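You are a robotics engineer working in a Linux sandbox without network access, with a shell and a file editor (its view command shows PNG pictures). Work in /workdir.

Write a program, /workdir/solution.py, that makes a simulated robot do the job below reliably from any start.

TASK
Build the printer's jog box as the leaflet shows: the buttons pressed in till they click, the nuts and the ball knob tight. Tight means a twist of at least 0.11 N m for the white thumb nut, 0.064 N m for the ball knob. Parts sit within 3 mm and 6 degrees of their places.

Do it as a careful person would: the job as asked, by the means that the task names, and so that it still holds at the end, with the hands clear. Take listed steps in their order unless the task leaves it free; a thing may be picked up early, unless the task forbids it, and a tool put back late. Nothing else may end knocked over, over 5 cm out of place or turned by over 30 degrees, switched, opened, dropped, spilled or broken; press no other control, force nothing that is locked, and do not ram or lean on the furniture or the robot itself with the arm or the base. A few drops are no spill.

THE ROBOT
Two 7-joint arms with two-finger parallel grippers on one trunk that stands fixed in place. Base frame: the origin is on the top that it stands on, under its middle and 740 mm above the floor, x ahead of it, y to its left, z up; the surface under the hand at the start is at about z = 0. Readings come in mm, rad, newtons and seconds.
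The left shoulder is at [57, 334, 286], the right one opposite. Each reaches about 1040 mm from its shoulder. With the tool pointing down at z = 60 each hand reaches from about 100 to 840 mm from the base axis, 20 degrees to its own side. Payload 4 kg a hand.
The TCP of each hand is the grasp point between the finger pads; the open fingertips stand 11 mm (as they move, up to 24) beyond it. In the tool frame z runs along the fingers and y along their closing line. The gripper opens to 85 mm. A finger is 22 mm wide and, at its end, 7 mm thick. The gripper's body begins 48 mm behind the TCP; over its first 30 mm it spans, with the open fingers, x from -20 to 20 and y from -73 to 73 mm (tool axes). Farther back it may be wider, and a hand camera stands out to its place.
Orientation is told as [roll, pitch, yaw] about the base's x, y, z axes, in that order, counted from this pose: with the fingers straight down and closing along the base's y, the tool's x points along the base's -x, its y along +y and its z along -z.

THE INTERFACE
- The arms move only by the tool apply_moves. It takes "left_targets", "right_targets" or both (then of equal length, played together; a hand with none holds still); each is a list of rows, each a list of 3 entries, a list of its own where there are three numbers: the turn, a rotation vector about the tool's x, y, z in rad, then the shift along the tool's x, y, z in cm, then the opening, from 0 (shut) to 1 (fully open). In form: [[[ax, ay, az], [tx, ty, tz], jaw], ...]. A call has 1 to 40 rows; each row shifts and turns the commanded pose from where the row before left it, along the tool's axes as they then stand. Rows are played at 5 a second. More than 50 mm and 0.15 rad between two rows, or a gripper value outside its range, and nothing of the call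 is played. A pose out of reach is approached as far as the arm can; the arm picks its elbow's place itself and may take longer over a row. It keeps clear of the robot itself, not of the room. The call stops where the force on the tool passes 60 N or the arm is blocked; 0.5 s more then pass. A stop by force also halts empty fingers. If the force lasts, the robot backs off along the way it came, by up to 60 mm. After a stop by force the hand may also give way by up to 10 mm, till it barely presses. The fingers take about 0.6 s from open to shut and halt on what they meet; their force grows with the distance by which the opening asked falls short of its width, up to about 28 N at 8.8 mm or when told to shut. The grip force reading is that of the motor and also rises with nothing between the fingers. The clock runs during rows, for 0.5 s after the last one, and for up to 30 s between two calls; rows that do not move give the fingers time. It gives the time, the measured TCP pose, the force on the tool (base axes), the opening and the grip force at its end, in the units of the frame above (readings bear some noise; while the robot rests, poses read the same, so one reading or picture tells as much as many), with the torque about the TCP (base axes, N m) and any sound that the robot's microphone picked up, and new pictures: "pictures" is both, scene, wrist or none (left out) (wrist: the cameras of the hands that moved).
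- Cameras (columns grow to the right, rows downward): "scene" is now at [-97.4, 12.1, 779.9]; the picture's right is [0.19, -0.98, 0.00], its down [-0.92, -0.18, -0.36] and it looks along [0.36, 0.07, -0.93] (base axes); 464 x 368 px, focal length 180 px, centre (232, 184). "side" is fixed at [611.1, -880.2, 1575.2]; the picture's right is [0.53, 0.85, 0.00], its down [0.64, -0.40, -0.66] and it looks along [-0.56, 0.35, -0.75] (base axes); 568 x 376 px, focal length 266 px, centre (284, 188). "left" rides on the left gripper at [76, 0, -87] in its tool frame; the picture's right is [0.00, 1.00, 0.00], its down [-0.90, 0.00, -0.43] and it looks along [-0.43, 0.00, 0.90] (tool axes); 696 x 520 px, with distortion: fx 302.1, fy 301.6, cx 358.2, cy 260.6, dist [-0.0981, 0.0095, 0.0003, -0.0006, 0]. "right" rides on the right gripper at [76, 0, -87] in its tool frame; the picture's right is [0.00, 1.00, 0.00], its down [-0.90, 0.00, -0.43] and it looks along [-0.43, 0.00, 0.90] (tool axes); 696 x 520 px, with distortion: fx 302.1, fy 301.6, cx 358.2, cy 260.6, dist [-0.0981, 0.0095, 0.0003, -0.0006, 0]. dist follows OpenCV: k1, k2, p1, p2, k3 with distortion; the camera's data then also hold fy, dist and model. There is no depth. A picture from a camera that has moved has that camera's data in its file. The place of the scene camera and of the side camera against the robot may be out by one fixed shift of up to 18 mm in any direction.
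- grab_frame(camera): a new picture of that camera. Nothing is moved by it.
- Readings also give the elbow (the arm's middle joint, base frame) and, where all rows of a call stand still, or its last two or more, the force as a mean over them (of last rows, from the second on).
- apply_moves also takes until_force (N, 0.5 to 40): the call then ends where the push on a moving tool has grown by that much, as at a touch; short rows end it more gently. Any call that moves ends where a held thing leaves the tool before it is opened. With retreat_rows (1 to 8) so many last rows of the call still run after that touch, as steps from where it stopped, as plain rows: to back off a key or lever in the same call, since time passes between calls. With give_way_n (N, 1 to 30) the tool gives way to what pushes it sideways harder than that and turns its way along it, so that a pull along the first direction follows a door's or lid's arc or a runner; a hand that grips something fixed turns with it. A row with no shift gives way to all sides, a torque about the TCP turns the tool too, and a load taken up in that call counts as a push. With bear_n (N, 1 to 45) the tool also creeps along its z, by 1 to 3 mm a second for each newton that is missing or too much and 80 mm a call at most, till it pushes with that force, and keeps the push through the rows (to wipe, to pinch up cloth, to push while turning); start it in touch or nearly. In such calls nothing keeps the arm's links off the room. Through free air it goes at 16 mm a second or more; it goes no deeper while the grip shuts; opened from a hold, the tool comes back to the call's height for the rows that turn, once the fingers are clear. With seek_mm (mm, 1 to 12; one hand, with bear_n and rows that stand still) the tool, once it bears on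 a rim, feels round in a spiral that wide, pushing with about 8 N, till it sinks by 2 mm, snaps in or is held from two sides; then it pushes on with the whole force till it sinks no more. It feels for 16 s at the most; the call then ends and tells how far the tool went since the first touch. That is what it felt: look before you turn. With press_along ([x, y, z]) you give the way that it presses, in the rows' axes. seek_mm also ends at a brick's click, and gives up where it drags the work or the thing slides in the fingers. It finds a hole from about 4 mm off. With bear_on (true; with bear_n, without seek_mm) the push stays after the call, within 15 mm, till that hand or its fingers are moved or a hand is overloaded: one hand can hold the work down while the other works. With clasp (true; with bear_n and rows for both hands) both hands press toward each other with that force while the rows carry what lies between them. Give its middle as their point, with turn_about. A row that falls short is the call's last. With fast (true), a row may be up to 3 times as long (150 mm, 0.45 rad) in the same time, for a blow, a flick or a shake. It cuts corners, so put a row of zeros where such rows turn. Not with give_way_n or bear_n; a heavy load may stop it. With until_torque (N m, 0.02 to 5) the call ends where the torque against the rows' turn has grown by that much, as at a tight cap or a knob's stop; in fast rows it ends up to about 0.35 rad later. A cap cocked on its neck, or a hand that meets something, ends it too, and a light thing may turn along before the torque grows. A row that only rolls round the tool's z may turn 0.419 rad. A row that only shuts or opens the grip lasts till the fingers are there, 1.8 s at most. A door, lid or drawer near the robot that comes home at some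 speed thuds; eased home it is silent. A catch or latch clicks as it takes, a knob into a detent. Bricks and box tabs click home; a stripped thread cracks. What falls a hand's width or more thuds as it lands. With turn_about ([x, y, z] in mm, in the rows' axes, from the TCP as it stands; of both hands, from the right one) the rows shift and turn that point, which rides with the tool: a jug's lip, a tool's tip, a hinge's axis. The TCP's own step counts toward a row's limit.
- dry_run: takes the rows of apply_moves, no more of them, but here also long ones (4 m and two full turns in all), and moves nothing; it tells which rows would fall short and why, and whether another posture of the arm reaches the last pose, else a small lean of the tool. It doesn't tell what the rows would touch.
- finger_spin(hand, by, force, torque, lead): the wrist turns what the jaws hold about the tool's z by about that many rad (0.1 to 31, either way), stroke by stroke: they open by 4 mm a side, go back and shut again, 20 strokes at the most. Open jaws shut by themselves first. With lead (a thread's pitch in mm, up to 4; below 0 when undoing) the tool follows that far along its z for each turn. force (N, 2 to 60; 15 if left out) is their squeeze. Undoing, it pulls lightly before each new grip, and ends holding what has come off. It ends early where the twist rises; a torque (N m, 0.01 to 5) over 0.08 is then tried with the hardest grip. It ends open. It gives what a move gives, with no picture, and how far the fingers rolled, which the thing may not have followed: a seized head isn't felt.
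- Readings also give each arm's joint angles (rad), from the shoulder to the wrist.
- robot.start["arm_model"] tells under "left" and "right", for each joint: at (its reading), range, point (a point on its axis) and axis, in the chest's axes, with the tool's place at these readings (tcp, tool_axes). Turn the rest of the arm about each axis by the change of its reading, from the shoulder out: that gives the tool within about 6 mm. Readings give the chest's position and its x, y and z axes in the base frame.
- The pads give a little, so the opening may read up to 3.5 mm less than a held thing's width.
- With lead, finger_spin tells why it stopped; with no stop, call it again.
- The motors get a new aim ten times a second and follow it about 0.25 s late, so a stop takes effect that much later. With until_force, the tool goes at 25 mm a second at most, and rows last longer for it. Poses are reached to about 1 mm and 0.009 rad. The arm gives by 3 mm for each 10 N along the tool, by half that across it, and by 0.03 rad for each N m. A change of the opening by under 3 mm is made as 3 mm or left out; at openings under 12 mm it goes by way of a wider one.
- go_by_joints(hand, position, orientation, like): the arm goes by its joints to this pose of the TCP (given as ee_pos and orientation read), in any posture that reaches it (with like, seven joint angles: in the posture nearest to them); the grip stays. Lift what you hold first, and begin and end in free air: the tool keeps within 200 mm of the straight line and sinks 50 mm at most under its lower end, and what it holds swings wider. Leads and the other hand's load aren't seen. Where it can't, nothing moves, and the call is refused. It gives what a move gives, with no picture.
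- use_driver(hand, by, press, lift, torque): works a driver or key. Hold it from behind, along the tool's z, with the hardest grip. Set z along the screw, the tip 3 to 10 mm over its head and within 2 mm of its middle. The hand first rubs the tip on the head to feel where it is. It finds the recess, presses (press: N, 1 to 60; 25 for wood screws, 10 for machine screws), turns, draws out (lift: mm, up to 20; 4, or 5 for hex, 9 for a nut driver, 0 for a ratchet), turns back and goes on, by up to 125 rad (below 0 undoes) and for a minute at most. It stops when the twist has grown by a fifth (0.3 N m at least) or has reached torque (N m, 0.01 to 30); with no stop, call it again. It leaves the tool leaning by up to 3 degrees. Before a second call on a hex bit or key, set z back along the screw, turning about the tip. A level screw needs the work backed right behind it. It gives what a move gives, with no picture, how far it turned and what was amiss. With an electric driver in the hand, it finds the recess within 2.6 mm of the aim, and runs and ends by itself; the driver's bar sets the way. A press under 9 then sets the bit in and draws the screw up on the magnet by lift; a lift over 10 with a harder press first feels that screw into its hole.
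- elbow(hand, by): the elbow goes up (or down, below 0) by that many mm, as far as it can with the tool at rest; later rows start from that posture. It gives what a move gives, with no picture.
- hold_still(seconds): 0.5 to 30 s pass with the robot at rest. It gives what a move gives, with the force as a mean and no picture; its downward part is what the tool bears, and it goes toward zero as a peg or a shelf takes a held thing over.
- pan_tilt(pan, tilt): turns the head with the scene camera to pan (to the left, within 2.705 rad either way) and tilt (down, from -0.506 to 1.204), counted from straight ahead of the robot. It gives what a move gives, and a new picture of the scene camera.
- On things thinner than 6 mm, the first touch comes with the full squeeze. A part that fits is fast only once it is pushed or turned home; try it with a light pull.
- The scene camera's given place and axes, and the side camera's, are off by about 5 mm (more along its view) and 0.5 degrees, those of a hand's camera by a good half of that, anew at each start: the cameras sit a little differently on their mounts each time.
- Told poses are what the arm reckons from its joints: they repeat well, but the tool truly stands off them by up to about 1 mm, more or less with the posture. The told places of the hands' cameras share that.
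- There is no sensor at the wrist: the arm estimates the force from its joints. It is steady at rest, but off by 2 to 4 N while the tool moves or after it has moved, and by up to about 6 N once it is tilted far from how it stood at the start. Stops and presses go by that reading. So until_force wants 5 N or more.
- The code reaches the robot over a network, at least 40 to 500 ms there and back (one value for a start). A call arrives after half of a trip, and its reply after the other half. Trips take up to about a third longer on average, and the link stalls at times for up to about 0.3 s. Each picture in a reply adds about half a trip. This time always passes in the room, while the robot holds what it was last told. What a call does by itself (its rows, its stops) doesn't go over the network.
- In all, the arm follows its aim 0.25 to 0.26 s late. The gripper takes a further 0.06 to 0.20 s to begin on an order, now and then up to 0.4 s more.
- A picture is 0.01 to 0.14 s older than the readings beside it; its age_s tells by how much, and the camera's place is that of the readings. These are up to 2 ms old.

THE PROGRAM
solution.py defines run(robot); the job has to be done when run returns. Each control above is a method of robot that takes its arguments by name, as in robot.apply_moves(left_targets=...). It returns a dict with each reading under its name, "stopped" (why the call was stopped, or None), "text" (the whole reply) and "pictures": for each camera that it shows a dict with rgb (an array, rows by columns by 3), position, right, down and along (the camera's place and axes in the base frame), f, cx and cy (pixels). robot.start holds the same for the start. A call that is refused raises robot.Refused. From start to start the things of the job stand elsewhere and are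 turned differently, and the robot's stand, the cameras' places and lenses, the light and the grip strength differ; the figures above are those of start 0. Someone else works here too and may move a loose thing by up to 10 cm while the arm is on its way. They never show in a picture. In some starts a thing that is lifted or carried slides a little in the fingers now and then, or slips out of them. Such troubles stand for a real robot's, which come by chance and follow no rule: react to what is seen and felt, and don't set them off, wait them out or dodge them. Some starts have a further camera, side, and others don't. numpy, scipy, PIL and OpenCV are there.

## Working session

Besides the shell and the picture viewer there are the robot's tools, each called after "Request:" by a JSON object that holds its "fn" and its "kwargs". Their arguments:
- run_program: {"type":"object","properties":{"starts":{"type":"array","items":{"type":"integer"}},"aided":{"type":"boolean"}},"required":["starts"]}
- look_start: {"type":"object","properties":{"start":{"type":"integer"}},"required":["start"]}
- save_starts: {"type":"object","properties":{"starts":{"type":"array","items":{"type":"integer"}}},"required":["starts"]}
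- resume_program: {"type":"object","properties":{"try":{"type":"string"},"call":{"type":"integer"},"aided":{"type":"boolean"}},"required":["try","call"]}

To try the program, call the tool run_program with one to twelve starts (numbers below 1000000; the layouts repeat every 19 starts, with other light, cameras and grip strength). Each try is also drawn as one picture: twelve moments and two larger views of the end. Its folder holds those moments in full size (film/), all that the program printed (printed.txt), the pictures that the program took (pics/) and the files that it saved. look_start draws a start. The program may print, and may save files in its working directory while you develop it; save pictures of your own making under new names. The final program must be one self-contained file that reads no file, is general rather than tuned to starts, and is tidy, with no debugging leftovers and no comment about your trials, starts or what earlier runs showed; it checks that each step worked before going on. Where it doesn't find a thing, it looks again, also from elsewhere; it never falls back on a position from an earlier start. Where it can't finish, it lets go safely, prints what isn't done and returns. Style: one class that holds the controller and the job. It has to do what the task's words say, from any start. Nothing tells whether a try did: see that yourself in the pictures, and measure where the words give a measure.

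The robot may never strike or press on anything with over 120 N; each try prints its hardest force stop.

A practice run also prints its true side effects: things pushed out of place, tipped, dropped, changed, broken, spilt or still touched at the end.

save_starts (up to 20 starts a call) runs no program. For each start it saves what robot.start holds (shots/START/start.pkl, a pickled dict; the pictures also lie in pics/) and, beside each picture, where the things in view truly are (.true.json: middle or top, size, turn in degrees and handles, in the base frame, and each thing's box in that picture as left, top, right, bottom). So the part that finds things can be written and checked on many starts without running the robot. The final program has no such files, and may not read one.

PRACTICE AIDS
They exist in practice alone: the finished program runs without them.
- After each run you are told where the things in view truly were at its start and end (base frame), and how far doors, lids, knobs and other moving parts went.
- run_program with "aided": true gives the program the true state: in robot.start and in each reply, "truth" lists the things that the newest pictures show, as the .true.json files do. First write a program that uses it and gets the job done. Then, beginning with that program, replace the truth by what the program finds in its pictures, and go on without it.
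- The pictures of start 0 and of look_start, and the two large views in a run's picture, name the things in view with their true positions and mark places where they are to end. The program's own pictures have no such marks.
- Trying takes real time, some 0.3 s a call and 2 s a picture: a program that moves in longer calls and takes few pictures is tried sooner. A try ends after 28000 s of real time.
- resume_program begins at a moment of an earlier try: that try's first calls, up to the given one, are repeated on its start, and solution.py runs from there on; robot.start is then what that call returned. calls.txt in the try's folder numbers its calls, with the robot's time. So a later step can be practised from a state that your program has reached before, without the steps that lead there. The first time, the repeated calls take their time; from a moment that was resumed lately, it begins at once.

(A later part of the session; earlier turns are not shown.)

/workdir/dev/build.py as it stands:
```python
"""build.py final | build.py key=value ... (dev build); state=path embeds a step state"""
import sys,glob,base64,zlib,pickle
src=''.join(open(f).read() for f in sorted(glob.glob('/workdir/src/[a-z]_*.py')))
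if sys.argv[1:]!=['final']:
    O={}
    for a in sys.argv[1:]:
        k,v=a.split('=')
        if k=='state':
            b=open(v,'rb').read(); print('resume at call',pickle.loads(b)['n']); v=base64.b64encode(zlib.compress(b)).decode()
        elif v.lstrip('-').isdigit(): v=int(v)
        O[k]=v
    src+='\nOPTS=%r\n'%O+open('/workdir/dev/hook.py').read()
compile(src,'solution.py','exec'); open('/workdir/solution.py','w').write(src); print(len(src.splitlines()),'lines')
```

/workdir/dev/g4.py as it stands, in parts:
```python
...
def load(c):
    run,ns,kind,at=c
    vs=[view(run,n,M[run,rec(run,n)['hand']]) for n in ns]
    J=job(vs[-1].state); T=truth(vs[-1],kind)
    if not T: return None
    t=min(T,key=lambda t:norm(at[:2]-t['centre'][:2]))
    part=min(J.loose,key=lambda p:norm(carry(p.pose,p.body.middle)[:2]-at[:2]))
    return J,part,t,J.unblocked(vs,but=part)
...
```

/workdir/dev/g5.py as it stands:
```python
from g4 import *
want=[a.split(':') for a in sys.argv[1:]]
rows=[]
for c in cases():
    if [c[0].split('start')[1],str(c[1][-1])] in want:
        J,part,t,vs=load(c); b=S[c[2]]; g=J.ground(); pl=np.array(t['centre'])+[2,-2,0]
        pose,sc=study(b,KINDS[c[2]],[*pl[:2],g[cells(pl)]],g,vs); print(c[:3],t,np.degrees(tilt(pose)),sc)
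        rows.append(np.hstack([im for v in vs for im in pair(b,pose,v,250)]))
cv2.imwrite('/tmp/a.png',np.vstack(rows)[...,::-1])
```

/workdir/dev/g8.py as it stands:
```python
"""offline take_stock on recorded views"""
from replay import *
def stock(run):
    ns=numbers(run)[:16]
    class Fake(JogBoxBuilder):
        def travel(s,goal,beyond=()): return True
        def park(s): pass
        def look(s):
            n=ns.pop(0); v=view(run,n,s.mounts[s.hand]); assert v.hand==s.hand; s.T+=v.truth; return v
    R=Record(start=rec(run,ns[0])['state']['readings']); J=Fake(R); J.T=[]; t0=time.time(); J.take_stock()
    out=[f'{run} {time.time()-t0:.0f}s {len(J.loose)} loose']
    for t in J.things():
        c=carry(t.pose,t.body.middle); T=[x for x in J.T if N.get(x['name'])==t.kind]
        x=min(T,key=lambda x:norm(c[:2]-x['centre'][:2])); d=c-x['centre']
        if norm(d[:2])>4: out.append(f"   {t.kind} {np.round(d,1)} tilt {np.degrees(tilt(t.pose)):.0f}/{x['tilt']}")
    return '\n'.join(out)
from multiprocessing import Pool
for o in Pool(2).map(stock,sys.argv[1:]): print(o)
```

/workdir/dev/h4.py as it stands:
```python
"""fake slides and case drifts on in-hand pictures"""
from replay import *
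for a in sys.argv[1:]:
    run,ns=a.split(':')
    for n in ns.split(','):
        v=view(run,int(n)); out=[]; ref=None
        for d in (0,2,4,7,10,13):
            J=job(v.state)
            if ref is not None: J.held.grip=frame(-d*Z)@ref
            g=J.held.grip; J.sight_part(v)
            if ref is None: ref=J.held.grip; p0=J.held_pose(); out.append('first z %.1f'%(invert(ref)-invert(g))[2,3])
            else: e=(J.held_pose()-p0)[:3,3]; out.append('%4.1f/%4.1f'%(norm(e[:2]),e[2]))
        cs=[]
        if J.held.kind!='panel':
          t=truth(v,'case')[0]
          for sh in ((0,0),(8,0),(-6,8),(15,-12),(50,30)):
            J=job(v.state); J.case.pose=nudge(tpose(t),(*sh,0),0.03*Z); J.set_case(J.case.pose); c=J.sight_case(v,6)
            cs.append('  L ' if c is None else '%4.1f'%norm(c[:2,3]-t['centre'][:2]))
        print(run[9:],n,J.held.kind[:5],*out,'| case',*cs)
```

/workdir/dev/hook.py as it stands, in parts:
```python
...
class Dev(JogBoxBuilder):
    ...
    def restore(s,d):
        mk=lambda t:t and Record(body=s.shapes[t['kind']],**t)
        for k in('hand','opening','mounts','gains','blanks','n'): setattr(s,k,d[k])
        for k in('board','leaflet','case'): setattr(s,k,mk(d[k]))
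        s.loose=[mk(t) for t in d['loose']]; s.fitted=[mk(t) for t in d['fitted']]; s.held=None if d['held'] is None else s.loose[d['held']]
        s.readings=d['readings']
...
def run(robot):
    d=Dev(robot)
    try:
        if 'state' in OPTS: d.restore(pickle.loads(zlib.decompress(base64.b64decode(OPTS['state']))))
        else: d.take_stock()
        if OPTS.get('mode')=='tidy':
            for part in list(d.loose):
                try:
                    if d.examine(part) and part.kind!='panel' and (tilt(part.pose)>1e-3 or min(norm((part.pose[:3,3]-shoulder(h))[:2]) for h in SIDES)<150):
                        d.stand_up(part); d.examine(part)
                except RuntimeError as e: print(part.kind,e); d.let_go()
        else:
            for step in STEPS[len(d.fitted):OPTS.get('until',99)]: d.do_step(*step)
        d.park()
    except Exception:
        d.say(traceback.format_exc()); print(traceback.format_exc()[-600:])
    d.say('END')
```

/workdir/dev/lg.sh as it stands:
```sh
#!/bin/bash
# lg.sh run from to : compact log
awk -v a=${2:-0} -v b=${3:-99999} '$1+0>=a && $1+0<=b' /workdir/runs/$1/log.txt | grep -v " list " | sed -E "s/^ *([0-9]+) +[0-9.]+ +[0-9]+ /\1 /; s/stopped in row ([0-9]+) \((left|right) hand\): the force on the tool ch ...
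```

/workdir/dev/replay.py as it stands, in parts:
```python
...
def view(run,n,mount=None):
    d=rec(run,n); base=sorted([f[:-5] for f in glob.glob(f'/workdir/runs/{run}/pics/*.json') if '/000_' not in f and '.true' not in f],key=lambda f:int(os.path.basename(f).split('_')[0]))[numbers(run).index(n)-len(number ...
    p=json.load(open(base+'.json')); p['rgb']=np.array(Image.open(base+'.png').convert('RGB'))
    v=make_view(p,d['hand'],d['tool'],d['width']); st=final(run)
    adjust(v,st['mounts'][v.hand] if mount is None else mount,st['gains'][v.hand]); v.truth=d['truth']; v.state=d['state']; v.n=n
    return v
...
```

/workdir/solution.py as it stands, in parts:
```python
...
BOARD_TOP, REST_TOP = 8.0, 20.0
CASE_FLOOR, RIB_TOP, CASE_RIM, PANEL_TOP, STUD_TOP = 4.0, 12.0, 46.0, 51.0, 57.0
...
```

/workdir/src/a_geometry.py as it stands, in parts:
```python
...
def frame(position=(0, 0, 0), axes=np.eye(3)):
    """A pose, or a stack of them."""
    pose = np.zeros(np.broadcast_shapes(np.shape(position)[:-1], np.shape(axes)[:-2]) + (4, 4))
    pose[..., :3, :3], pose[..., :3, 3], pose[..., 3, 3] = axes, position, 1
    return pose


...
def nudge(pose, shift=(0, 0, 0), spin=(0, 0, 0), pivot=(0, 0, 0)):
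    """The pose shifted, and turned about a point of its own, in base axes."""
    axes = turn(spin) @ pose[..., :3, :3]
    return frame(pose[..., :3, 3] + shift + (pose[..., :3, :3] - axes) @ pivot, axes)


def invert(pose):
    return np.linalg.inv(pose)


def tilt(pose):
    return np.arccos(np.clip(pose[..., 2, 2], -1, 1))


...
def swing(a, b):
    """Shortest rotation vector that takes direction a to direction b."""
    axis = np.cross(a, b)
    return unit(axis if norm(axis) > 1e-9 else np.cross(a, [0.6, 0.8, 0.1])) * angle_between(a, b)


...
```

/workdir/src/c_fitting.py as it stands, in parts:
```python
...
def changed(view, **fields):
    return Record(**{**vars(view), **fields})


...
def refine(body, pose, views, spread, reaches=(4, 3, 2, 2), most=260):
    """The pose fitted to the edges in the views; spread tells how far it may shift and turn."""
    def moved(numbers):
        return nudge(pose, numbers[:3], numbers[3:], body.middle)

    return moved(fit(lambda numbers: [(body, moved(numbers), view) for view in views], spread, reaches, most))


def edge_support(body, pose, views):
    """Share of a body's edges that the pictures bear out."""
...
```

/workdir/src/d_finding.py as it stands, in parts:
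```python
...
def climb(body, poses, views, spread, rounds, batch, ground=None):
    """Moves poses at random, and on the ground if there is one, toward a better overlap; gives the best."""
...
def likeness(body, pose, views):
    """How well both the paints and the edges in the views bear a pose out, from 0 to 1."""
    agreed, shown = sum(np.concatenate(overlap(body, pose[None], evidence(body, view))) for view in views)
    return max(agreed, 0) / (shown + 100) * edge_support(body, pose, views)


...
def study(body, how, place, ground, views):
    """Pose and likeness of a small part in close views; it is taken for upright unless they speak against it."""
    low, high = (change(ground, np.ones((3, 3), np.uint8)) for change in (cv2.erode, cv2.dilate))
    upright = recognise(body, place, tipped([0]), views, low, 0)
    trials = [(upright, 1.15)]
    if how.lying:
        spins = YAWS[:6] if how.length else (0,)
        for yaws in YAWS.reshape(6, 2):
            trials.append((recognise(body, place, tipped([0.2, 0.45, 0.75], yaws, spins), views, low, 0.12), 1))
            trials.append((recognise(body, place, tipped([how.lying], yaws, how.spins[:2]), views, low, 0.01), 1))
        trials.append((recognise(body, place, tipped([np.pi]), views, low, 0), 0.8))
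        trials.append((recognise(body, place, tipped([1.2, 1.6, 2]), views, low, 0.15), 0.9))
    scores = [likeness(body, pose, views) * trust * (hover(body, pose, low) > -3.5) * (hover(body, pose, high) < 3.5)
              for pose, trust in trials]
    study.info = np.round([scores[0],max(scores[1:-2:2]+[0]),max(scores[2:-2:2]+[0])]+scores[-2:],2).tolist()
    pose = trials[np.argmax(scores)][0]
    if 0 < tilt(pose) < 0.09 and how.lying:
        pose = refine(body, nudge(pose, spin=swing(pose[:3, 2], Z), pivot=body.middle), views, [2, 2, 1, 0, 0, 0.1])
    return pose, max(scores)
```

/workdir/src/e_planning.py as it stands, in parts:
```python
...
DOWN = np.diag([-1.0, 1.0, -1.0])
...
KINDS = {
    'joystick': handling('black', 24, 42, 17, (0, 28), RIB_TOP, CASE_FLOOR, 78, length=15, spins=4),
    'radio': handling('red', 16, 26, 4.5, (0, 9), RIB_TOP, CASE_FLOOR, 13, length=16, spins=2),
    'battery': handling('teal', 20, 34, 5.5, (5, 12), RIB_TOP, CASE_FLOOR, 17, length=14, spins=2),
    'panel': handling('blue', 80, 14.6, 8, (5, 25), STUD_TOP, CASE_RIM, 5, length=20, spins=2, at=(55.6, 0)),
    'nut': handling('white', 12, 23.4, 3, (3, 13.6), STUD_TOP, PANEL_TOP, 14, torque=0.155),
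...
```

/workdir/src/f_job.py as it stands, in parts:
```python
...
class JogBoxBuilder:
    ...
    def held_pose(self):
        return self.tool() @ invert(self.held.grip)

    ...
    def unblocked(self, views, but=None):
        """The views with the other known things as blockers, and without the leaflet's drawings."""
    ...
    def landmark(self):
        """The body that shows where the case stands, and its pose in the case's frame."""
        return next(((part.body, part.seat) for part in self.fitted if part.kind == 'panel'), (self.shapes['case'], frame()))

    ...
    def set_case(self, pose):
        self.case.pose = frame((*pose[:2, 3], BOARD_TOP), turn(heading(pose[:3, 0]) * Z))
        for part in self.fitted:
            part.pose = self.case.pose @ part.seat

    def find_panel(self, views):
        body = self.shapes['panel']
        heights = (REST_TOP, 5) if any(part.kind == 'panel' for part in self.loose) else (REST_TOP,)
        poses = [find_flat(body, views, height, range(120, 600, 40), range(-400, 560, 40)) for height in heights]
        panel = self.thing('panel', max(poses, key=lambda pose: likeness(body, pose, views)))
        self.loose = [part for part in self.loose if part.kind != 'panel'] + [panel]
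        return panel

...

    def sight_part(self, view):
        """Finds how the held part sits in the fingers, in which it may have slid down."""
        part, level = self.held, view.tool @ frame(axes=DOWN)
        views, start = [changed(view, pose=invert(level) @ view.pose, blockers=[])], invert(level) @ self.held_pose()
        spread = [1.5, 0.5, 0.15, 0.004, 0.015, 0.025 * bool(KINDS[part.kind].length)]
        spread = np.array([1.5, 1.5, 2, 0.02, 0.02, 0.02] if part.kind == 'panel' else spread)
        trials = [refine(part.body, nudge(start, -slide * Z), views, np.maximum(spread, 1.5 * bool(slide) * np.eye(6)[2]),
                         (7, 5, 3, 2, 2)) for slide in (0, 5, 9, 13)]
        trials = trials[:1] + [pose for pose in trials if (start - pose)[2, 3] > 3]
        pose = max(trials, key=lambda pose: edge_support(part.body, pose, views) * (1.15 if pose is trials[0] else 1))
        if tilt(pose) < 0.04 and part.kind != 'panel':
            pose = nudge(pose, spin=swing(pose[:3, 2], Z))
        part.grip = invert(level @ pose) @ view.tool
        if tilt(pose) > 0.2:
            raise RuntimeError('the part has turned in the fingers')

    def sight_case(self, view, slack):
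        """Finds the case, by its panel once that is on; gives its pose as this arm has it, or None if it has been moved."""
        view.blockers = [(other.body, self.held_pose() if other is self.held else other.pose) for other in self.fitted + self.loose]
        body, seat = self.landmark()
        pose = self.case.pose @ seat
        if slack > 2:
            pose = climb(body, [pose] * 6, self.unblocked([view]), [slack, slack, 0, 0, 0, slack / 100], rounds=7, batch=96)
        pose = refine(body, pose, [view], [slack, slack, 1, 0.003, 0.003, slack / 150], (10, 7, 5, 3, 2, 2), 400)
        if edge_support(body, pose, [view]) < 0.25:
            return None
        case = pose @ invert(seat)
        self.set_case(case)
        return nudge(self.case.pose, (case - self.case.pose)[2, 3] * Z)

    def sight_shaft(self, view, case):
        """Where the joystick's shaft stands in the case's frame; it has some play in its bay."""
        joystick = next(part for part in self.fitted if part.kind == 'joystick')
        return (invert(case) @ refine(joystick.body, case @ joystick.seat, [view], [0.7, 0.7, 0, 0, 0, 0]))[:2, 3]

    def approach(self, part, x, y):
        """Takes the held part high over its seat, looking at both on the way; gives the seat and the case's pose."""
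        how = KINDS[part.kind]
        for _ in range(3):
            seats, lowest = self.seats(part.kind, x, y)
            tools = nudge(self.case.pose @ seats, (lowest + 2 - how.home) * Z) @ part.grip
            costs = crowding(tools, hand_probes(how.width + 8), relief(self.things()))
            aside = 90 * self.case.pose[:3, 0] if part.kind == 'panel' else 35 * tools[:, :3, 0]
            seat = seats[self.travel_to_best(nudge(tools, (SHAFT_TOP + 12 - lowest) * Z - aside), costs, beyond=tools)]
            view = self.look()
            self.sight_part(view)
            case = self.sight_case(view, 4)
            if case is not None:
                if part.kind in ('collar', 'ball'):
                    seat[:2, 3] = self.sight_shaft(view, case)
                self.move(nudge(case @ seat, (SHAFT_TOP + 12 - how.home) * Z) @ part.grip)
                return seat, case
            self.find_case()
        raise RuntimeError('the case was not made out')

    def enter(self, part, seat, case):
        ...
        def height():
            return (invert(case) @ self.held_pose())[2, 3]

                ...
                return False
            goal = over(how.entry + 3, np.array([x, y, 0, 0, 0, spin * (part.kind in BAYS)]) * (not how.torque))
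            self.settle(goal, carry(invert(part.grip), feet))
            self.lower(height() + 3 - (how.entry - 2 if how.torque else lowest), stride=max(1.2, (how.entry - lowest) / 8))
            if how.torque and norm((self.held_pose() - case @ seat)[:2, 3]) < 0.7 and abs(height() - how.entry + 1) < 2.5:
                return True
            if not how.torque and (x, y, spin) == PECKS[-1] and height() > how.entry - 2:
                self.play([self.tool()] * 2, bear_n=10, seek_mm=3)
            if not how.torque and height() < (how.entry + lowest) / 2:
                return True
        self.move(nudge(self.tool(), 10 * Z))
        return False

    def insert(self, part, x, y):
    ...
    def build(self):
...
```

```bash
cd /workdir && python - <<'E'
p='src/f_job.py'; s=open(p).read()
a=s.index("    def sight_part(self, view):"); b=s.index("    def sight_shaft(self, view, case):")
s=s[:a]+'''    def sight_part(self, view):
        """Finds how the held part sits in the fingers, in which it may have slid down."""
        part, how, level = self.held, KINDS[self.held.kind], view.tool @ frame(axes=DOWN)
        views, start = [changed(view, pose=invert(level) @ view.pose, blockers=[])], invert(level) @ self.held_pose()
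        spread = [1.5, 0.5, 0.15, 0.004, 0.015, 0.025 * bool(how.length)]
        if part.kind == 'panel':
            spread = [1.5, 1.5, 2, 0.02, 0.02, 0.02]
        pose = refine(part.body, start, views, spread, (7, 5, 3, 2, 2))
        best, spread[2] = 1.2 * edge_support(part.body, pose, views), 1.5
        for slide in np.arange(5, min(how.band[1] - how.tips - 2, 14), 4):
            slid = refine(part.body, nudge(start, -slide * Z), views, spread, (7, 5, 3, 2, 2))
            support = edge_support(part.body, slid, views)
            if support > best and (start - slid)[2, 3] > 3:
                best, pose = support, slid
        if tilt(pose) < 0.04 and part.kind != 'panel':
            pose = nudge(pose, spin=swing(pose[:3, 2], Z))
        part.grip = invert(level @ pose) @ view.tool
        if tilt(pose) > 0.2:
            raise RuntimeError('the part has turned in the fingers')

    def sight_case(self, view, slack):
        """Finds the case, by its panel once that is on; gives its pose as this arm has it, or None if it has been moved."""
        view.blockers = [(other.body, self.held_pose() if other is self.held else other.pose) for other in self.fitted + self.loose]
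        body, seat = self.landmark()
        guesses = [self.case.pose @ seat]
        if slack > 2:
            guesses.append(climb(body, guesses * 6, self.unblocked([view]), [slack, slack, 0, 0, 0, slack / 100], rounds=7, batch=96))
        poses = [refine(body, guess, [view], [slack, slack, 1, 0.003, 0.003, slack / 150], (10, 7, 5, 3, 2, 2), 400) for guess in guesses]
        supports = [edge_support(body, pose, [view]) for pose in poses]
        if max(supports) < 0.25:
            return None
        case = poses[np.argmax(supports)] @ invert(seat)
        self.set_case(case)
        return nudge(self.case.pose, (case - self.case.pose)[2, 3] * Z)

'''+s[b:]
s=s.replace('''            if not how.torque and height() < (how.entry + lowest) / 2:
                return True
''','''            if not how.torque and height() < (how.entry + lowest) / 2:
                return True
            if part.kind != 'panel':
                part.grip = frame(np.clip(height() - how.entry, -3, 3) * Z) @ part.grip
''')
s=s.replace("self.sight_case(view, 4)","self.sight_case(view, 5)")
s=s.replace('''        heights = (REST_TOP, 5) if any(''','''        heights = (REST_TOP, 5, BOARD_TOP + CASE_RIM) if any(''')
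open(p,'w').write(s)
p='src/d_finding.py'; s=open(p).read()
import re
s=re.sub(r"    study\.info = .*\n","",s)
open(p,'w').write(s)
E
sed -i 's/study\.info/""/g' dev/g4.py dev/g5.py
cd dev; python h4.py 010_start0:97,128,162,258 010_start2:90,93,147,154 010_start15:98,158,187,190 010_start17:99,128,165; python g8.py 008_start3 | tail -4
```

```text
0 97 radio first z -0.0  1.1/ 2.0  2.0/ 4.0  0.7/ 7.0  0.2/10.0  1.6/13.0 | case  0.9  0.9  0.9  2.7   L 
0 128 batte first z -0.0  1.4/ 2.0  1.6/ 4.0  0.6/ 7.0  0.6/10.0  1.0/13.0 | case  0.4  0.4   L   0.4   L 
0 162 joyst first z 0.0  1.0/ 2.0  0.1/-0.2  0.1/ 0.2  0.1/10.0  0.1/ 7.0 | case  0.3  0.3  0.9  0.4   L 
0 258 panel first z 0.1  0.0/ 0.1  0.1/ 0.1  0.1/ 0.1  0.0/ 0.0  0.0/ 0.0 | case
2 90 radio first z 0.0  0.9/ 2.0  1.7/ 4.0  1.2/ 7.0  0.4/10.0  1.6/13.0 | case  0.8  0.9  0.9   L    L 
2 93 radio first z 0.0  0.5/ 2.0  1.5/ 3.9  1.2/ 7.0  0.5/10.0  1.7/13.0 | case  1.0  1.0  1.0   L    L 
2 147 batte first z -0.0  1.1/ 2.0  1.9/ 4.0  0.8/ 7.0  0.7/10.0  1.0/13.0 | case  0.2  0.2  0.2  0.2   L 
2 154 batte first z -0.0  1.0/ 2.0  1.9/ 4.0  1.2/ 7.0  0.7/10.0  0.7/13.0 | case  0.3  0.3   L   0.3   L 
15 98 radio first z -0.0  1.0/ 2.0  1.9/ 4.0  1.1/ 7.0  0.6/10.0  1.7/13.0 | case  0.5  7.3  7.6   L    L 
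15 158 batte first z 0.0  0.9/ 2.0  1.2/ 4.0  1.5/ 7.0  0.4/10.0  1.4/13.0 | case  1.0  1.0  1.0  1.0   L 
15 187 joyst first z 0.0  1.0/-2.1  0.8/-1.8  0.3/-0.6  0.6/10.0  0.6/13.0 | case  0.4  0.4  0.4   L    L 
15 190 joyst first z 0.0  2.1/ 2.0  0.4/-0.5  1.8/ 1.6  0.6/ 5.3  0.4/13.0 | case  0.5  0.8   L    L    L 
17 99 radio first z -0.0  1.2/ 2.0  2.0/ 4.0  0.7/ 7.0  0.4/10.0  1.6/13.0 | case  0.8  8.8  0.8  7.7   L 
17 128 batte first z -0.0  1.0/ 2.0  1.7/ 4.0  0.5/ 7.0  0.3/10.0  0.7/13.0 | case  0.6  0.6  0.6   L    L 
17 165 joyst first z 0.0  0.6/-1.6  0.5/-1.0  0.2/ 0.4  1.0/ 5.6  0.1/ 7.4 | case  0.5  0.5  0.6   L    L 
008_start3 20s 14 loose
   leaflet [-5.4 -0.3 -0.5] tilt 0/0
```

```bash
cd /workdir && python - <<'E'
p='dev/build.py'; s=open(p).read()
s=s.replace("b=open(v,'rb').read(); print('resume at call',pickle.loads(b)['n']); v=base64.b64encode(zlib.compress(b)).decode()",
"""b=[pickle.load(open(f,'rb')) for f in v.split(',')]; print('resume at call',[d['n'] for d in b])
            for d in b: d['readings']={k:x for k,x in d['readings'].items() if k not in('truth','text')}
            v=base64.b64encode(zlib.compress(pickle.dumps(b))).decode()""")
open(p,'w').write(s)
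p='dev/hook.py'; s=open(p).read()
s=s.replace("d.restore(pickle.loads(zlib.decompress(base64.b64decode(OPTS['state']))))","d.restore(min(pickle.loads(zlib.decompress(base64.b64decode(OPTS['state']))),key=lambda b:abs(b['readings']['t']-robot.start['t'])))")
open(p,'w').write(s)
E
python dev/build.py state=runs/010_start15/step03.pkl,runs/010_start17/step03.pkl,runs/010_start0/step03.pkl; for r in 15 17 0; do grep "STEP 3" runs/010_start$r/log.txt; done; sed -n '212,216p' runs/010_start15/calls.txt | cut -c1-150
```

```text
resume at call [214, 182, 174]
1656 lines
 214  399.0  606 r ==== STEP 3 panel
 182  311.2  514 r ==== STEP 3 panel
 174  290.2  493 r ==== STEP 3 panel
212 394.1 s apply_moves
213 397.4 s apply_moves
214 399.0 s apply_moves
215 400.0 s dry_run
216 405.9 s apply_moves
```

Request:
{"fn": "resume_program", "kwargs": {"try": "010_start15", "call": 214, "aided": true}}

```text
start 15: the program ran to its end; ended at 1699 s after 493 calls; force stops 0; side effects: none; picture: runs/012_start15/film.png
truly, at the start (base frame, mm): joystick unit middle [247.0, 254.0, 47.0], turned -88.0 degrees; button panel middle [407.0, 350.0, 33.0], turned -90.0 degrees; dust collar middle [405.0, -168.0, 14.0], turned 36.0 degrees; white thumb nut middle [461.0, 129.0, 15.0], turned 152.0 degrees; white thumb nut middle [503.0, -47.0, 7.0], turned 11.0 degrees; ball knob middle [413.0, -260.0, 23.0], turned 62.0 degrees; green push button middle [238.0, -232.0, 22.0], turned 14.0 degrees; yellow push button middle [369.0, -92.0, 22.0], turned -115.0 degrees; black push button middle [356.0, -317.0, 14.0], turned 111.0 degrees; stop button middle [249.0, -181.0, 28.0], turned -179.0 degrees; jog box leaflet middle [629.0, 127.0, 133.0], turned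 -88.0 degrees; jog box case middle [340.0, 100.0, 36.0], turned -90.0 degrees; jog box parts board middle [340.0, 100.0, 10.0], turned -90.0 degrees; trial print middle [680.0, 600.0, 45.0], turned -76.0 degrees
truly, at the end (base frame, mm): joystick unit middle [342.0, 164.0, 51.0], turned -91.0 degrees; button panel middle [340.0, 104.0, 67.0], turned -93.0 degrees; dust collar middle [342.0, 163.0, 65.0], turned 54.0 degrees; white thumb nut middle [385.0, 5.0, 66.0], turned -9.0 degrees; white push button middle [306.0, 106.0, 55.0], turned -75.0 degrees; green push button middle [303.0, 65.0, 55.0], turned -2.0 degrees; yellow push button middle [301.0, 24.0, 55.0], turned -179.0 degrees; black push button middle [351.0, 62.0, 55.0], turned -22.0 degrees; black push button middle [349.0, 21.0, 55.0], turned 121.0 degrees; stop button middle [354.0, 105.0, 61.0], turned -91.0 degrees; yellow cloth middle [309.0, -531.0, 21.0], its own corners [[252.0, -595.0, 1.0], [227.0, -528.0, 1.0], [382.0, -540.0, 1.0], [358.0, -645.0, 2.0]], 24% lying open; purple filament reel middle [625.0, -612.0, 99.0], turned -40.0 degrees; yellow filament reel middle [630.0, -620.0, 33.0], turned -90.0 degrees; trial print middle [680.0, 600.0, 45.0], turned -76.0 degrees
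white button: the part is no longer there
white button: the part is no longer there
white button: the part is no longer there
white button: the part is no longer there
```

```bash
cd /workdir; ls runs | tail -3
```

```text
010_start17
010_start2
012_start15
```

```bash
cd /workdir && W=175 dev/lg.sh 012_start15 | grep -vE " (mv|settle|grasp lean)" | sed -E 's/ tilt 0 yaw/ y/g; s/ z\[[0-9.,]*\]//' | head -150
```

```text
214 r ==== STEP 3 panel
222 l examined True panel [406.9,350.7,32.2] y 0.1 | TRUE d[-0.1,0.7,-0.8] y 0.0 like 0.70
230 l grasped panel [406.2,350.8,32.8] y 0.0 | TRUE d[-0.8,0.8,-14.2] y 0.0 w 14.8
233 l held panel [248.5,100.5,116.7] y -0.4 | TRUE d[-0.5,0.5,-0.3] y 0.0 slid [-0.07,1.63,0.42] [-0.0,-6.0,-3.0] like 0.54
233 l case [337.7,101.04,7.91] moved [-2.11,0.63]  0.6 | TRUE d[-1.3,1.0,0.5] y 1.0 sup 0.54
237 l held panel [338.4,100.8,82.2] y 0.7 | TRUE d[-0.6,0.8,0.2] y 1.0 slid [0.36,-0.88,-0.25] [3.0,2.0,1.0] like 0.62
243 l peck 1 tool xy [0.31,-0.39] yaw 1.0 over entry -10.5
243 l ENTER panel True pecks 1
245 l ==== STEP 4 nut
251 l examined True nut [460.9,129.3,15.5] y -158.4 | TRUE d[-0.1,0.3,0.5] y 242.0 like 0.29
262 l grasped nut [460.8,129.2,15.5] y -158.5 | TRUE d[-0.2,0.2,-14.5] tilt 1 yaw 242.0 w 24.0
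265 l held nut [364.1,30.0,111.7] y -179.8 | TRUE d[-0.9,-0.0,0.7] tilt 1 yaw 221.0 slid [-0.36,0.26,-0.0] [0.0,0.0,-0.0] like 0.10
265 l case [338.2,100.56,8.05] moved [0.5,-0.48]  0.6 | TRUE d[-0.8,0.6,0.5] y 1.0 sup 0.75
269 l held nut [390.1,5.5,77.6] y -179.7 | TRUE d[-0.9,0.5,-0.4] tilt 1 yaw 221.0 slid [-0.16,0.13,0.0] [0.0,-0.0,0.0] like 0.10
269 l case [337.94,100.65,8.07] moved [-0.27,0.09]  0.6 | TRUE d[-1.1,0.7,0.5] y 1.0 sup 0.46
274 l peck 1 tool xy [-0.17,0.14] yaw 4.0 over entry -0.7
274 l ENTER nut True pecks 1
275 l spin {'stopped': None,'t': 560.7,'fingers rolled': 16.232,'strokes': 6} [391.4,5.8,89.4] [-0.005,0.005,-1.304]
276 l case [339.63,100.68,8.75] moved [1.7,0.03]  0.8 | TRUE d[0.6,0.7,0.5] y 1.0 sup 0.72
282 l spin {'stopped': None,'t': 637.1,'fingers rolled': 15.708,'strokes': 6} [390.9,5.2,86.9] [-0.012,-0.005,-1.302]
283 l case [338.95,100.84,8.61] moved [-0.68,0.15]  0.5 | TRUE d[-0.1,0.8,0.5] y 1.0 sup 0.72
285 l spin {'stopped': 'the twist at the wrist rose to the torque asked for','t': 662.9,'fingers rolled': 1.658,'strokes': 3} [390.7,5.3,86.4] [0.0,0.0,1.211]
286 l case [337.79,101.18,8.01] moved [-1.16,0.34]  0.6 | TRUE d[-0.2,1.2,0.5] y 1.0 sup 0.75
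291 l press nut -0.5 False
291 l ==== STEP 5 nut
306 l examined True nut [503.0,-46.4,7.1] y 98.2 | TRUE d[0.0,0.6,0.1] y 101.0 like 0.24
315 l grasped nut [503.1,-46.4,7.1] y 98.1 | TRUE d[-0.9,-0.4,-14.9] tilt 1 yaw 101.0 w 24.0
318 l held nut [309.4,222.4,111.3] y 135.6 | TRUE d[-0.6,0.4,0.3] tilt 1 yaw 139.0 slid [-0.28,0.56,0.0] [0.0,0.0,-0.0] like 0.18
318 l case [338.33,100.74,8.25] moved [0.54,-0.44]  0.6 | TRUE d[-0.7,0.7,0.5] y 1.0 sup 0.71
322 l held nut [286.4,196.3,77.7] tilt 1 yaw 135.6 | TRUE d[-0.6,1.3,-0.3] tilt 1 yaw 139.0 slid [-0.41,0.13,-0.0] [-0.0,0.0,-0.0] like 0.15
322 l case [338.6,100.9,8.19] moved [0.27,0.16]  0.6 | TRUE d[-0.4,0.9,0.5] y 1.0 sup 0.68
325 l peck 1 tool xy [-0.58,-0.06] yaw 1.0 over entry -0.7
325 l ENTER nut True pecks 1
326 l spin {'stopped': None,'t': 802.3,'fingers rolled': 15.184,'strokes': 6} [290.2,197.7,89.5] [-0.009,0.003,-1.822]
327 l case [340.91,101.92,8.12] moved [2.3,1.02]  -0.3 | TRUE d[0.9,-0.1,0.5] y 0.0 sup 0.68
333 l spin {'stopped': None,'t': 879.3,'fingers rolled': 15.708,'strokes': 6} [292.3,200.6,85.7] [0.003,0.004,-1.829]
334 l case [341.97,103.37,8.21] moved [1.06,1.46]  -0.9 | TRUE d[1.0,0.4,0.5] y -1.0 sup 0.70
340 l spin {'stopped': 'the twist at the wrist rose to the torque asked for','t': 910.8,'fingers rolled': 2.147,'strokes': 3} [292.9,200.4,85.9] [0.0,-0.007,-0.565]
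341 l case [341.6,104.77,7.87] moved [-0.36,1.39]  -1.1 | TRUE d[0.6,0.8,0.5] y -1.0 sup 0.62
346 l press nut -0.5 False
346 l ==== STEP 6 white button
352 l examined True white button [135.8,-64.8,14.7] y -154.8 | TRUE d[-0.2,0.2,0.7] y -14.0 like 0.39
355 l grasped white button [135.9,-64.7,14.7] y -154.5 | TRUE d[-0.1,0.3,0.7] y -14.0 w 42.3
355 l SETBACK RuntimeError: the part is no longer there
363 l examined True white button [135.6,-64.7,14.8] y -29.3 | TRUE d[-0.4,0.3,0.8] y -14.0 like 0.39
366 l grasped white button [135.6,-64.8,14.8] y -28.8 | TRUE d[-0.4,0.2,0.8] y -14.0 w 42.0
366 l SETBACK RuntimeError: the part is no longer there
374 l examined True white button [135.7,-65.1,14.8] y -56.7 | TRUE d[-0.3,-0.1,0.8] y -14.0 like 0.34
377 l grasped white button [135.6,-65.1,14.8] y -57.1 | TRUE d[-0.4,-0.1,0.8] y -14.0 w 42.0
377 l SETBACK RuntimeError: the part is no longer there
394 l examined True white button [135.8,-65.1,15.2] y -60.9 | TRUE d[-0.2,-0.1,1.2] y -14.0 like 0.37
397 l grasped white button [135.8,-65.2,15.2] y -60.7 | TRUE d[-0.2,-0.2,1.2] y -14.0 w 42.3
397 l SETBACK RuntimeError: the part is no longer there
405 l examined True white button [135.8,-65.3,14.7] y 86.8 | TRUE d[-0.2,-0.3,0.7] y -14.0 like 0.33
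416 l grasped white button [135.6,-65.2,14.7] y 86.9 | TRUE d[-0.4,0.8,-14.3] y -14.0 w 27.5
419 l held white button [272.3,106.0,120.1] y 118.6 | TRUE d[-0.7,-0.0,0.1] y 18.0 slid [-0.39,0.09,0.01] [0.0,0.0,0.0] like 0.00
419 l case [340.39,104.46,8.3] moved [-1.21,-0.31]  -1.1 | TRUE d[-0.6,0.5,0.5] y -1.0 sup 0.80
423 l held white button [307.1,104.5,79.4] y 119.0 | TRUE d[-0.9,0.5,0.4] y 18.0 slid [0.67,-0.06,0.01] [-0.0,-0.0,0.0] like 0.00
423 l case [340.6,104.37,8.45] moved [0.21,-0.09]  -1.1 | TRUE d[-0.4,0.4,0.5] y -1.0 sup 0.79
425 l peck 1 tool xy [0.27,0.2] yaw -3.0 over entry -11.4
425 l ENTER white button True pecks 1
431 l press white button -0.1 True
431 l ==== STEP 7 green button
439 r examined True green button [238.4,-231.6,22.0] y 118.2 | TRUE d[0.4,0.4,0.0] y 104.0 like 0.49
451 l grasped green button [238.3,-231.5,22.0] y 118.5 | TRUE d[0.3,0.5,-16.0] y 104.0 w 27.5
454 l held green button [307.2,98.9,118.7] y 103.4 | TRUE d[-0.8,0.9,-0.3] y 89.0 slid [-0.32,0.6,0.02] [-0.0,-0.0,0.0] like 0.35
454 l case [340.39,104.33,8.05] moved [-0.21,-0.04]  -1.2 | TRUE d[-0.6,0.3,0.5] y -1.0 sup 0.73
458 l held green button [305.5,64.2,78.3] y 103.6 | TRUE d[-0.5,1.2,-0.7] y 90.0 slid [-0.57,0.01,-0.02] [0.0,-0.0,-0.0] like 0.25
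458 l case [340.41,104.65,8.43] moved [0.02,0.32]  -1.1 | TRUE d[-0.6,0.7,0.5] y -1.0 sup 0.73
460 l peck 1 tool xy [-0.34,-0.49] yaw 4.0 over entry -11.2
460 l ENTER green button True pecks 1
466 l press green button 0.1 True
466 l ==== STEP 8 yellow button
481 l examined True yellow button [297.7,-82.4,22.9] y 149.6 | TRUE d[-0.3,0.6,0.9] y -27.0 like 0.51
491 l grasped yellow button [297.6,-82.5,22.9] y 149.8 | TRUE d[-0.4,0.5,-15.1] y -27.0 w 27.5
494 l held yellow button [305.6,58.6,118.3] y 88.9 | TRUE d[-0.4,0.6,1.3] y -88.0 slid [-0.11,0.72,0.01] [0.0,-0.0,0.0] like 0.20
494 l case [340.33,104.73,8.28] moved [-0.08,0.07]  -1.1 | TRUE d[-0.7,0.7,0.5] y -1.0 sup 0.74
498 l held yellow button [304.9,23.2,79.0] y 88.9 | TRUE d[-1.1,0.2,-0.0] tilt 1 yaw -87.0 slid [-0.02,0.0,-0.0] [-0.0,0.0,0.0] like 0.24
498 l case [340.48,104.72,8.13] moved [0.15,-0.01]  -1.2 | TRUE d[-0.5,0.7,0.5] y -1.0 sup 0.61
500 l peck 1 tool xy [-0.24,-0.24] yaw -8.0 over entry -10.8
500 l ENTER yellow button True pecks 1
506 l press yellow button -0.1 True
506 l ==== STEP 9 black button
512 l examined True black button [100.3,-134.8,15.1] y -97.1 | TRUE d[-0.7,0.2,1.1] y 61.0 like 0.54
521 l grasped black button [100.3,-134.8,15.1] y -97.1 | TRUE d[-0.7,-0.8,-13.9] y 61.0 w 27.5
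524 l held black button [389.7,72.6,116.7] y -91.4 | TRUE d[-0.3,0.6,0.7] y 67.0 slid [-1.18,0.55,0.0] [0.0,0.0,-0.0] like 0.35
524 l case [340.61,104.51,8.14] moved [0.13,-0.21]  -1.1 | TRUE d[-0.4,0.5,0.5] y -1.0 sup 0.75
528 l held black button [354.1,63.0,79.1] y -91.4 | TRUE d[0.1,1.0,1.1] tilt 1 yaw 67.0 slid [-0.33,0.3,-0.0] [-0.0,-0.0,-0.0] like 0.43
528 l case [340.97,104.66,8.06] moved [0.36,0.15]  -1.1 | TRUE d[-0.0,0.7,0.5] y -1.0 sup 0.72
534 l peck 1 tool xy [-0.04,0.43] yaw 4.0 over entry -11.3
534 l ENTER black button True pecks 1
540 l press black button -0.0 True
540 l ==== STEP 10 black button
548 r examined True black button [356.6,-316.2,13.6] y -16.7 | TRUE d[0.6,0.8,-0.4] y 201.0 like 0.44
556 r grasped black button [356.7,-316.0,13.6] y -16.7 | TRUE d[0.7,-0.0,-15.4] y 201.0 w 27.5
559 r held black button [318.0,23.9,118.1] y -1.4 | TRUE d[-0.0,0.9,-0.9] tilt 1 yaw 216.0 slid [-0.53,-0.19,0.01] [-0.0,0.0,0.0] like 0.36
559 r case [342.2,103.98,7.17] moved [1.24,-0.68]  -1.3 | TRUE d[1.2,-0.0,0.5] y -1.0 sup 0.63
563 r held black button [354.2,22.1,77.5] y -1.4 | TRUE d[0.2,0.1,-0.5] tilt 1 yaw 216.0 slid [-0.05,-0.21,0.0] [0.0,-0.0,0.0] like 0.33
563 r case [341.63,104.27,7.58] moved [-0.57,0.29]  -1.2 | TRUE d[0.6,0.3,0.5] y -1.0 sup 0.52
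569 r peck 1 tool xy [0.27,-0.13] yaw -3.0 over entry -11.5
569 r ENTER black button True pecks 1
575 r press black button -0.1 True
575 r ==== STEP 11 stop button
581 r examined True stop button [249.1,-180.7,27.5] y -1.3 | TRUE d[0.1,0.3,-0.5] y -89.0 like 0.48
591 l grasped stop button [249.0,-180.3,27.5] y -1.1 | TRUE d[-0.0,0.7,-15.5] tilt 1 yaw -89.0 w 30.8
594 l held stop button [354.9,141.9,126.3] y 89.0 | TRUE d[-0.1,0.9,-0.7] y 1.0 slid [-0.61,0.42,0.01] [0.0,-0.0,0.0] like 0.38
594 l case [340.87,104.09,8.38] moved [-0.76,-0.17]  -1.1 | TRUE d[-0.1,0.1,0.5] y -1.0 sup 0.67
598 l held stop button [354.6,106.0,84.8] y 89.0 | TRUE d[-0.4,1.0,-1.2] y 1.0 slid [-0.61,0.31,0.01] [-0.0,-0.0,0.0] like 0.37
598 l case [340.71,104.37,8.32] moved [-0.16,0.27]  -1.2 | TRUE d[-0.3,0.4,0.5] y -1.0 sup 0.69
600 l peck 1 tool xy [-0.35,-0.35] yaw 2.0 over entry -2.0
602 l held stop button [354.5,103.2,84.4] y 88.4 | TRUE d[-0.5,-1.8,1.4] y 0.0 slid [3.01,0.14,0.01] [-0.0,0.0,0.0] like 0.32
602 l case [340.8,104.4,8.44] moved [0.09,0.03]  -1.1 | TRUE d[-0.2,0.4,0.5] y -1.0 sup 0.67
604 l peck 2 tool xy [1.6,0.02] yaw 1.0 over entry 0.3
606 l held stop button [354.8,106.6,84.9] y 88.9 | TRUE d[-1.2,-1.4,1.9] y 1.0 slid [0.39,0.07,0.01] [0.0,0.0,0.0] like 0.23
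606 l case [340.8,104.4,8.14] moved [-0.0,0.0]  -1.1 | TRUE d[-0.2,0.4,0.5] y -1.0 sup 0.68
608 l peck 3 tool xy [-0.56,0.12] yaw 3.0 over entry 1.7
610 l held stop button [354.4,108.9,84.2] y 89.0 | TRUE d[-0.6,0.9,0.2] y 1.0 slid [-2.07,-0.05,0.0] [-0.0,-0.0,0.0] like 0.35
610 l case [340.92,104.54,8.51] moved [0.12,0.14]  -1.1 | TRUE d[-0.1,0.5,0.5] y -1.0 sup 0.68
616 l peck 4 tool xy [0.5,0.82] yaw 2.0 over entry -15.9
616 l ENTER stop button True pecks 4
622 l press stop button 0.0 True
622 l ==== STEP 12 collar
628 l examined True collar [404.8,-167.4,14.5] y 53.7 | TRUE d[-0.2,0.6,0.5] y 126.0 like 0.64
639 l grasped collar [404.6,-167.5,14.5] y 53.6 | TRUE d[-0.4,0.5,-15.5] y 126.0 w 32.0
642 l held collar [307.3,165.7,108.5] y 73.8 | TRUE d[-0.7,-0.3,0.5] tilt 1 yaw 146.0 slid [0.11,0.05,0.05] [-0.0,0.0,-0.0] like 0.58
642 l case [341.33,104.2,7.85] moved [0.41,-0.34]  -1.0 | TRUE d[0.3,0.2,0.5] y -1.0 sup 0.76
642 l shaft [-0.13,60.09]
646 l held collar [341.9,164.2,95.3] y 74.3 | TRUE d[-1.1,0.2,0.3] tilt 1 yaw 147.0 slid [-0.07,-0.23,0.04] [0.0,0.0,0.0] like 0.56
646 l case [341.1,104.28,8.25] moved [-0.23,0.08]  -1.0 | TRUE d[0.1,0.3,0.5] y -1.0 sup 0.68
650 l peck 1 tool xy [-0.48,0.11] yaw -4.0 over entry -24.8
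650 l ENTER collar True pecks 1
656 l press collar -0.1 False
656 l ==== STEP 13 ball
664 r examined True ball [413.4,-260.1,23.7] y -149.2 | TRUE d[0.4,-0.1,0.7] y 152.0 like 0.55
675 r grasped ball [413.6,-259.3,23.7] y -149.5 | TRUE d[-0.4,0.7,-14.3] y 152.0 w 33.7
678 r held ball [325.3,135.8,120.6] y -91.3 | TRUE d[0.3,0.8,0.6] y 210.0 slid [0.29,0.1,-0.06] [0.0,0.0,-0.0] like 0.38
678 r case [341.48,104.37,7.88] moved [0.38,0.08]  -1.3 | TRUE d[0.5,0.4,0.5] y -1.0 sup 0.68
678 r shaft [-0.08,60.13]
682 r held ball [343.1,165.2,110.4] y -91.3 | TRUE d[0.1,1.2,0.4] tilt 1 yaw 210.0 slid [0.44,0.0,-0.04] [0.0,0.0,0.0] like 0.31
682 r case [341.31,104.3,7.86] moved [-0.17,-0.07]  -1.3 | TRUE d[0.3,0.3,0.5] y -1.0 sup 0.65
688 r peck 1 tool xy [0.35,0.16] yaw 1.0 over entry -0.2
688 r ENTER ball True pecks 1
689 r spin {'stopped': None,'t': 1574.9,'fingers rolled': 15.882,'strokes': 6} [341.7,164.2,118.3] [-0.005,-0.003,0.846]
690 r case [341.58,104.1,7.37] moved [0.27,-0.2]  -1.3 | TRUE d[0.6,0.1,0.5] y -1.0 sup 0.56
692 r spin {'stopped': None,'t': 1636.5,'fingers rolled': 12.566,'strokes': 5} [342.6,163.7,113.8] [-0.001,-0.012,0.848]
693 r case [341.59,103.9,7.16] moved [0.01,-0.2]  -1.3 | TRUE d[0.6,-0.1,0.5] y -1.0 sup 0.54
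699 r spin {'stopped': 'the twist at the wrist rose to the torque asked for','t': 1682.2,'fingers rolled': 5.166,'strokes': 4} [341.7,163.7,111.6] [0.009,-0.003,2.656]
700 r case [340.01,103.95,8.04] moved [-1.58,0.05]  -3.2 | TRUE d[1.0,-0.1,0.5] y -3.0 sup 0.68
705 r press ball -1.1 False
707 r END
```

View /workdir/runs/012_start15/film.png

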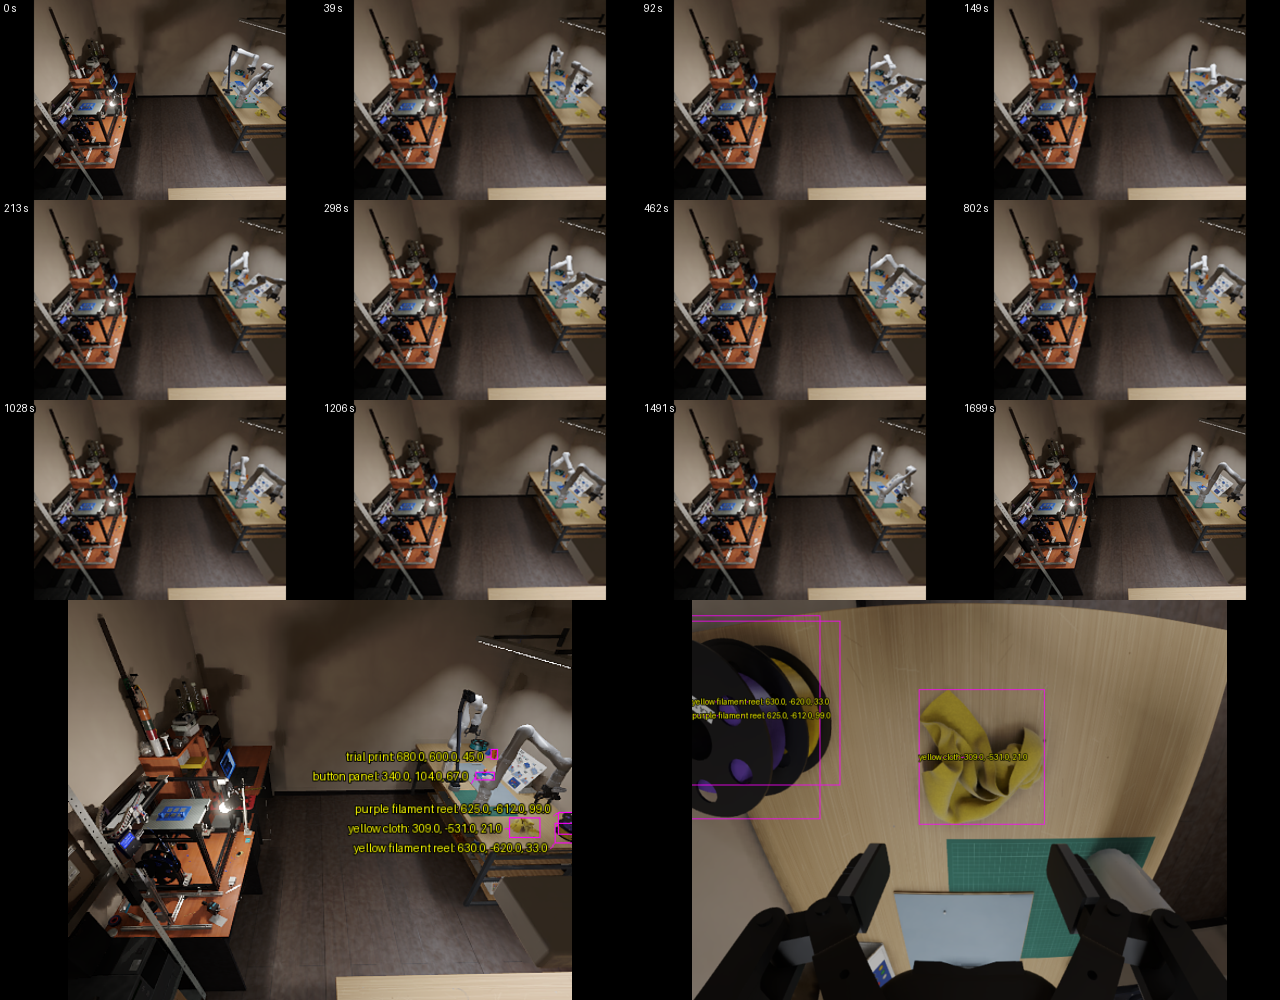

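```bash
cd /workdir
cd dev; rm -f /tmp/a.png; python h1.py 012_start15:598,602,423,269,528,682 | cut -c1-150; W=200 ./lg.sh 012_start15 598 616 | grep " mv"
```

```text
012_start15 598 stop button slid [-0.61  0.31  0.01] [-0. -0.  0.] like 0.37 d[-0.4  1.  -1.2] yaw 89.0/1.0 tilt 0.0/0 | case [-0.3  0.4] sup 0.69 0.2
012_start15 602 stop button slid [3.01 0.14 0.01] [-0.  0.  0.] like 0.32 d[-0.5 -1.8  1.4] yaw 88.4/0.0 tilt 0.0/0 | case [-0.2  0.4] sup 0.67 0.2s
012_start15 423 white button slid [ 0.67 -0.06  0.01] [-0. -0.  0.] like 0.00 d[-0.9  0.5  0.4] yaw 119.0/18.0 tilt 0.1/0 | case [-0.4  0.4] sup 0.79 
012_start15 269 nut slid [-0.16  0.13  0.  ] [ 0. -0.  0.] like 0.10 d[-0.9  0.5 -0.4] yaw -179.7/221.0 tilt 0.3/1 | case [-1.2  0.7] sup 0.46 0.1s
012_start15 528 black button slid [-0.33  0.3  -0.  ] [-0. -0. -0.] like 0.43 d[0.1 1.  1.1] yaw -91.4/67.0 tilt 0.4/1 | case [-0.   0.7] sup 0.72 0.1
012_start15 682 ball slid [ 0.44  0.   -0.04] [0. 0. 0.] like 0.31 d[0.1 1.2 0.4] yaw -91.3/210.0 tilt 0.3/1 | case [0.3 0.3] sup 0.65 0.1s
600 l mv 12 uf6 [355.8,105.3,97.0] [0.0,0.0,1.553] F [-0.4,0.2,-0.8] w 30.8 STOP5 
604 l mv 12 uf6 [355.8,106.4,97.0] [0.002,0.0,1.552] F [0.1,-2.3,-2.1] w 30.8 STOP5 
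608 l mv 11 uf6 [355.4,108.9,98.3] [-0.005,-0.001,1.554] F [-0.1,-0.4,0.4] w 30.8 STOP2 
616 l mv 12 uf6 [355.1,105.9,82.3] [0.002,-0.002,1.553] F [-0.8,-2.3,0.2] w 30.8 STOP12 
```

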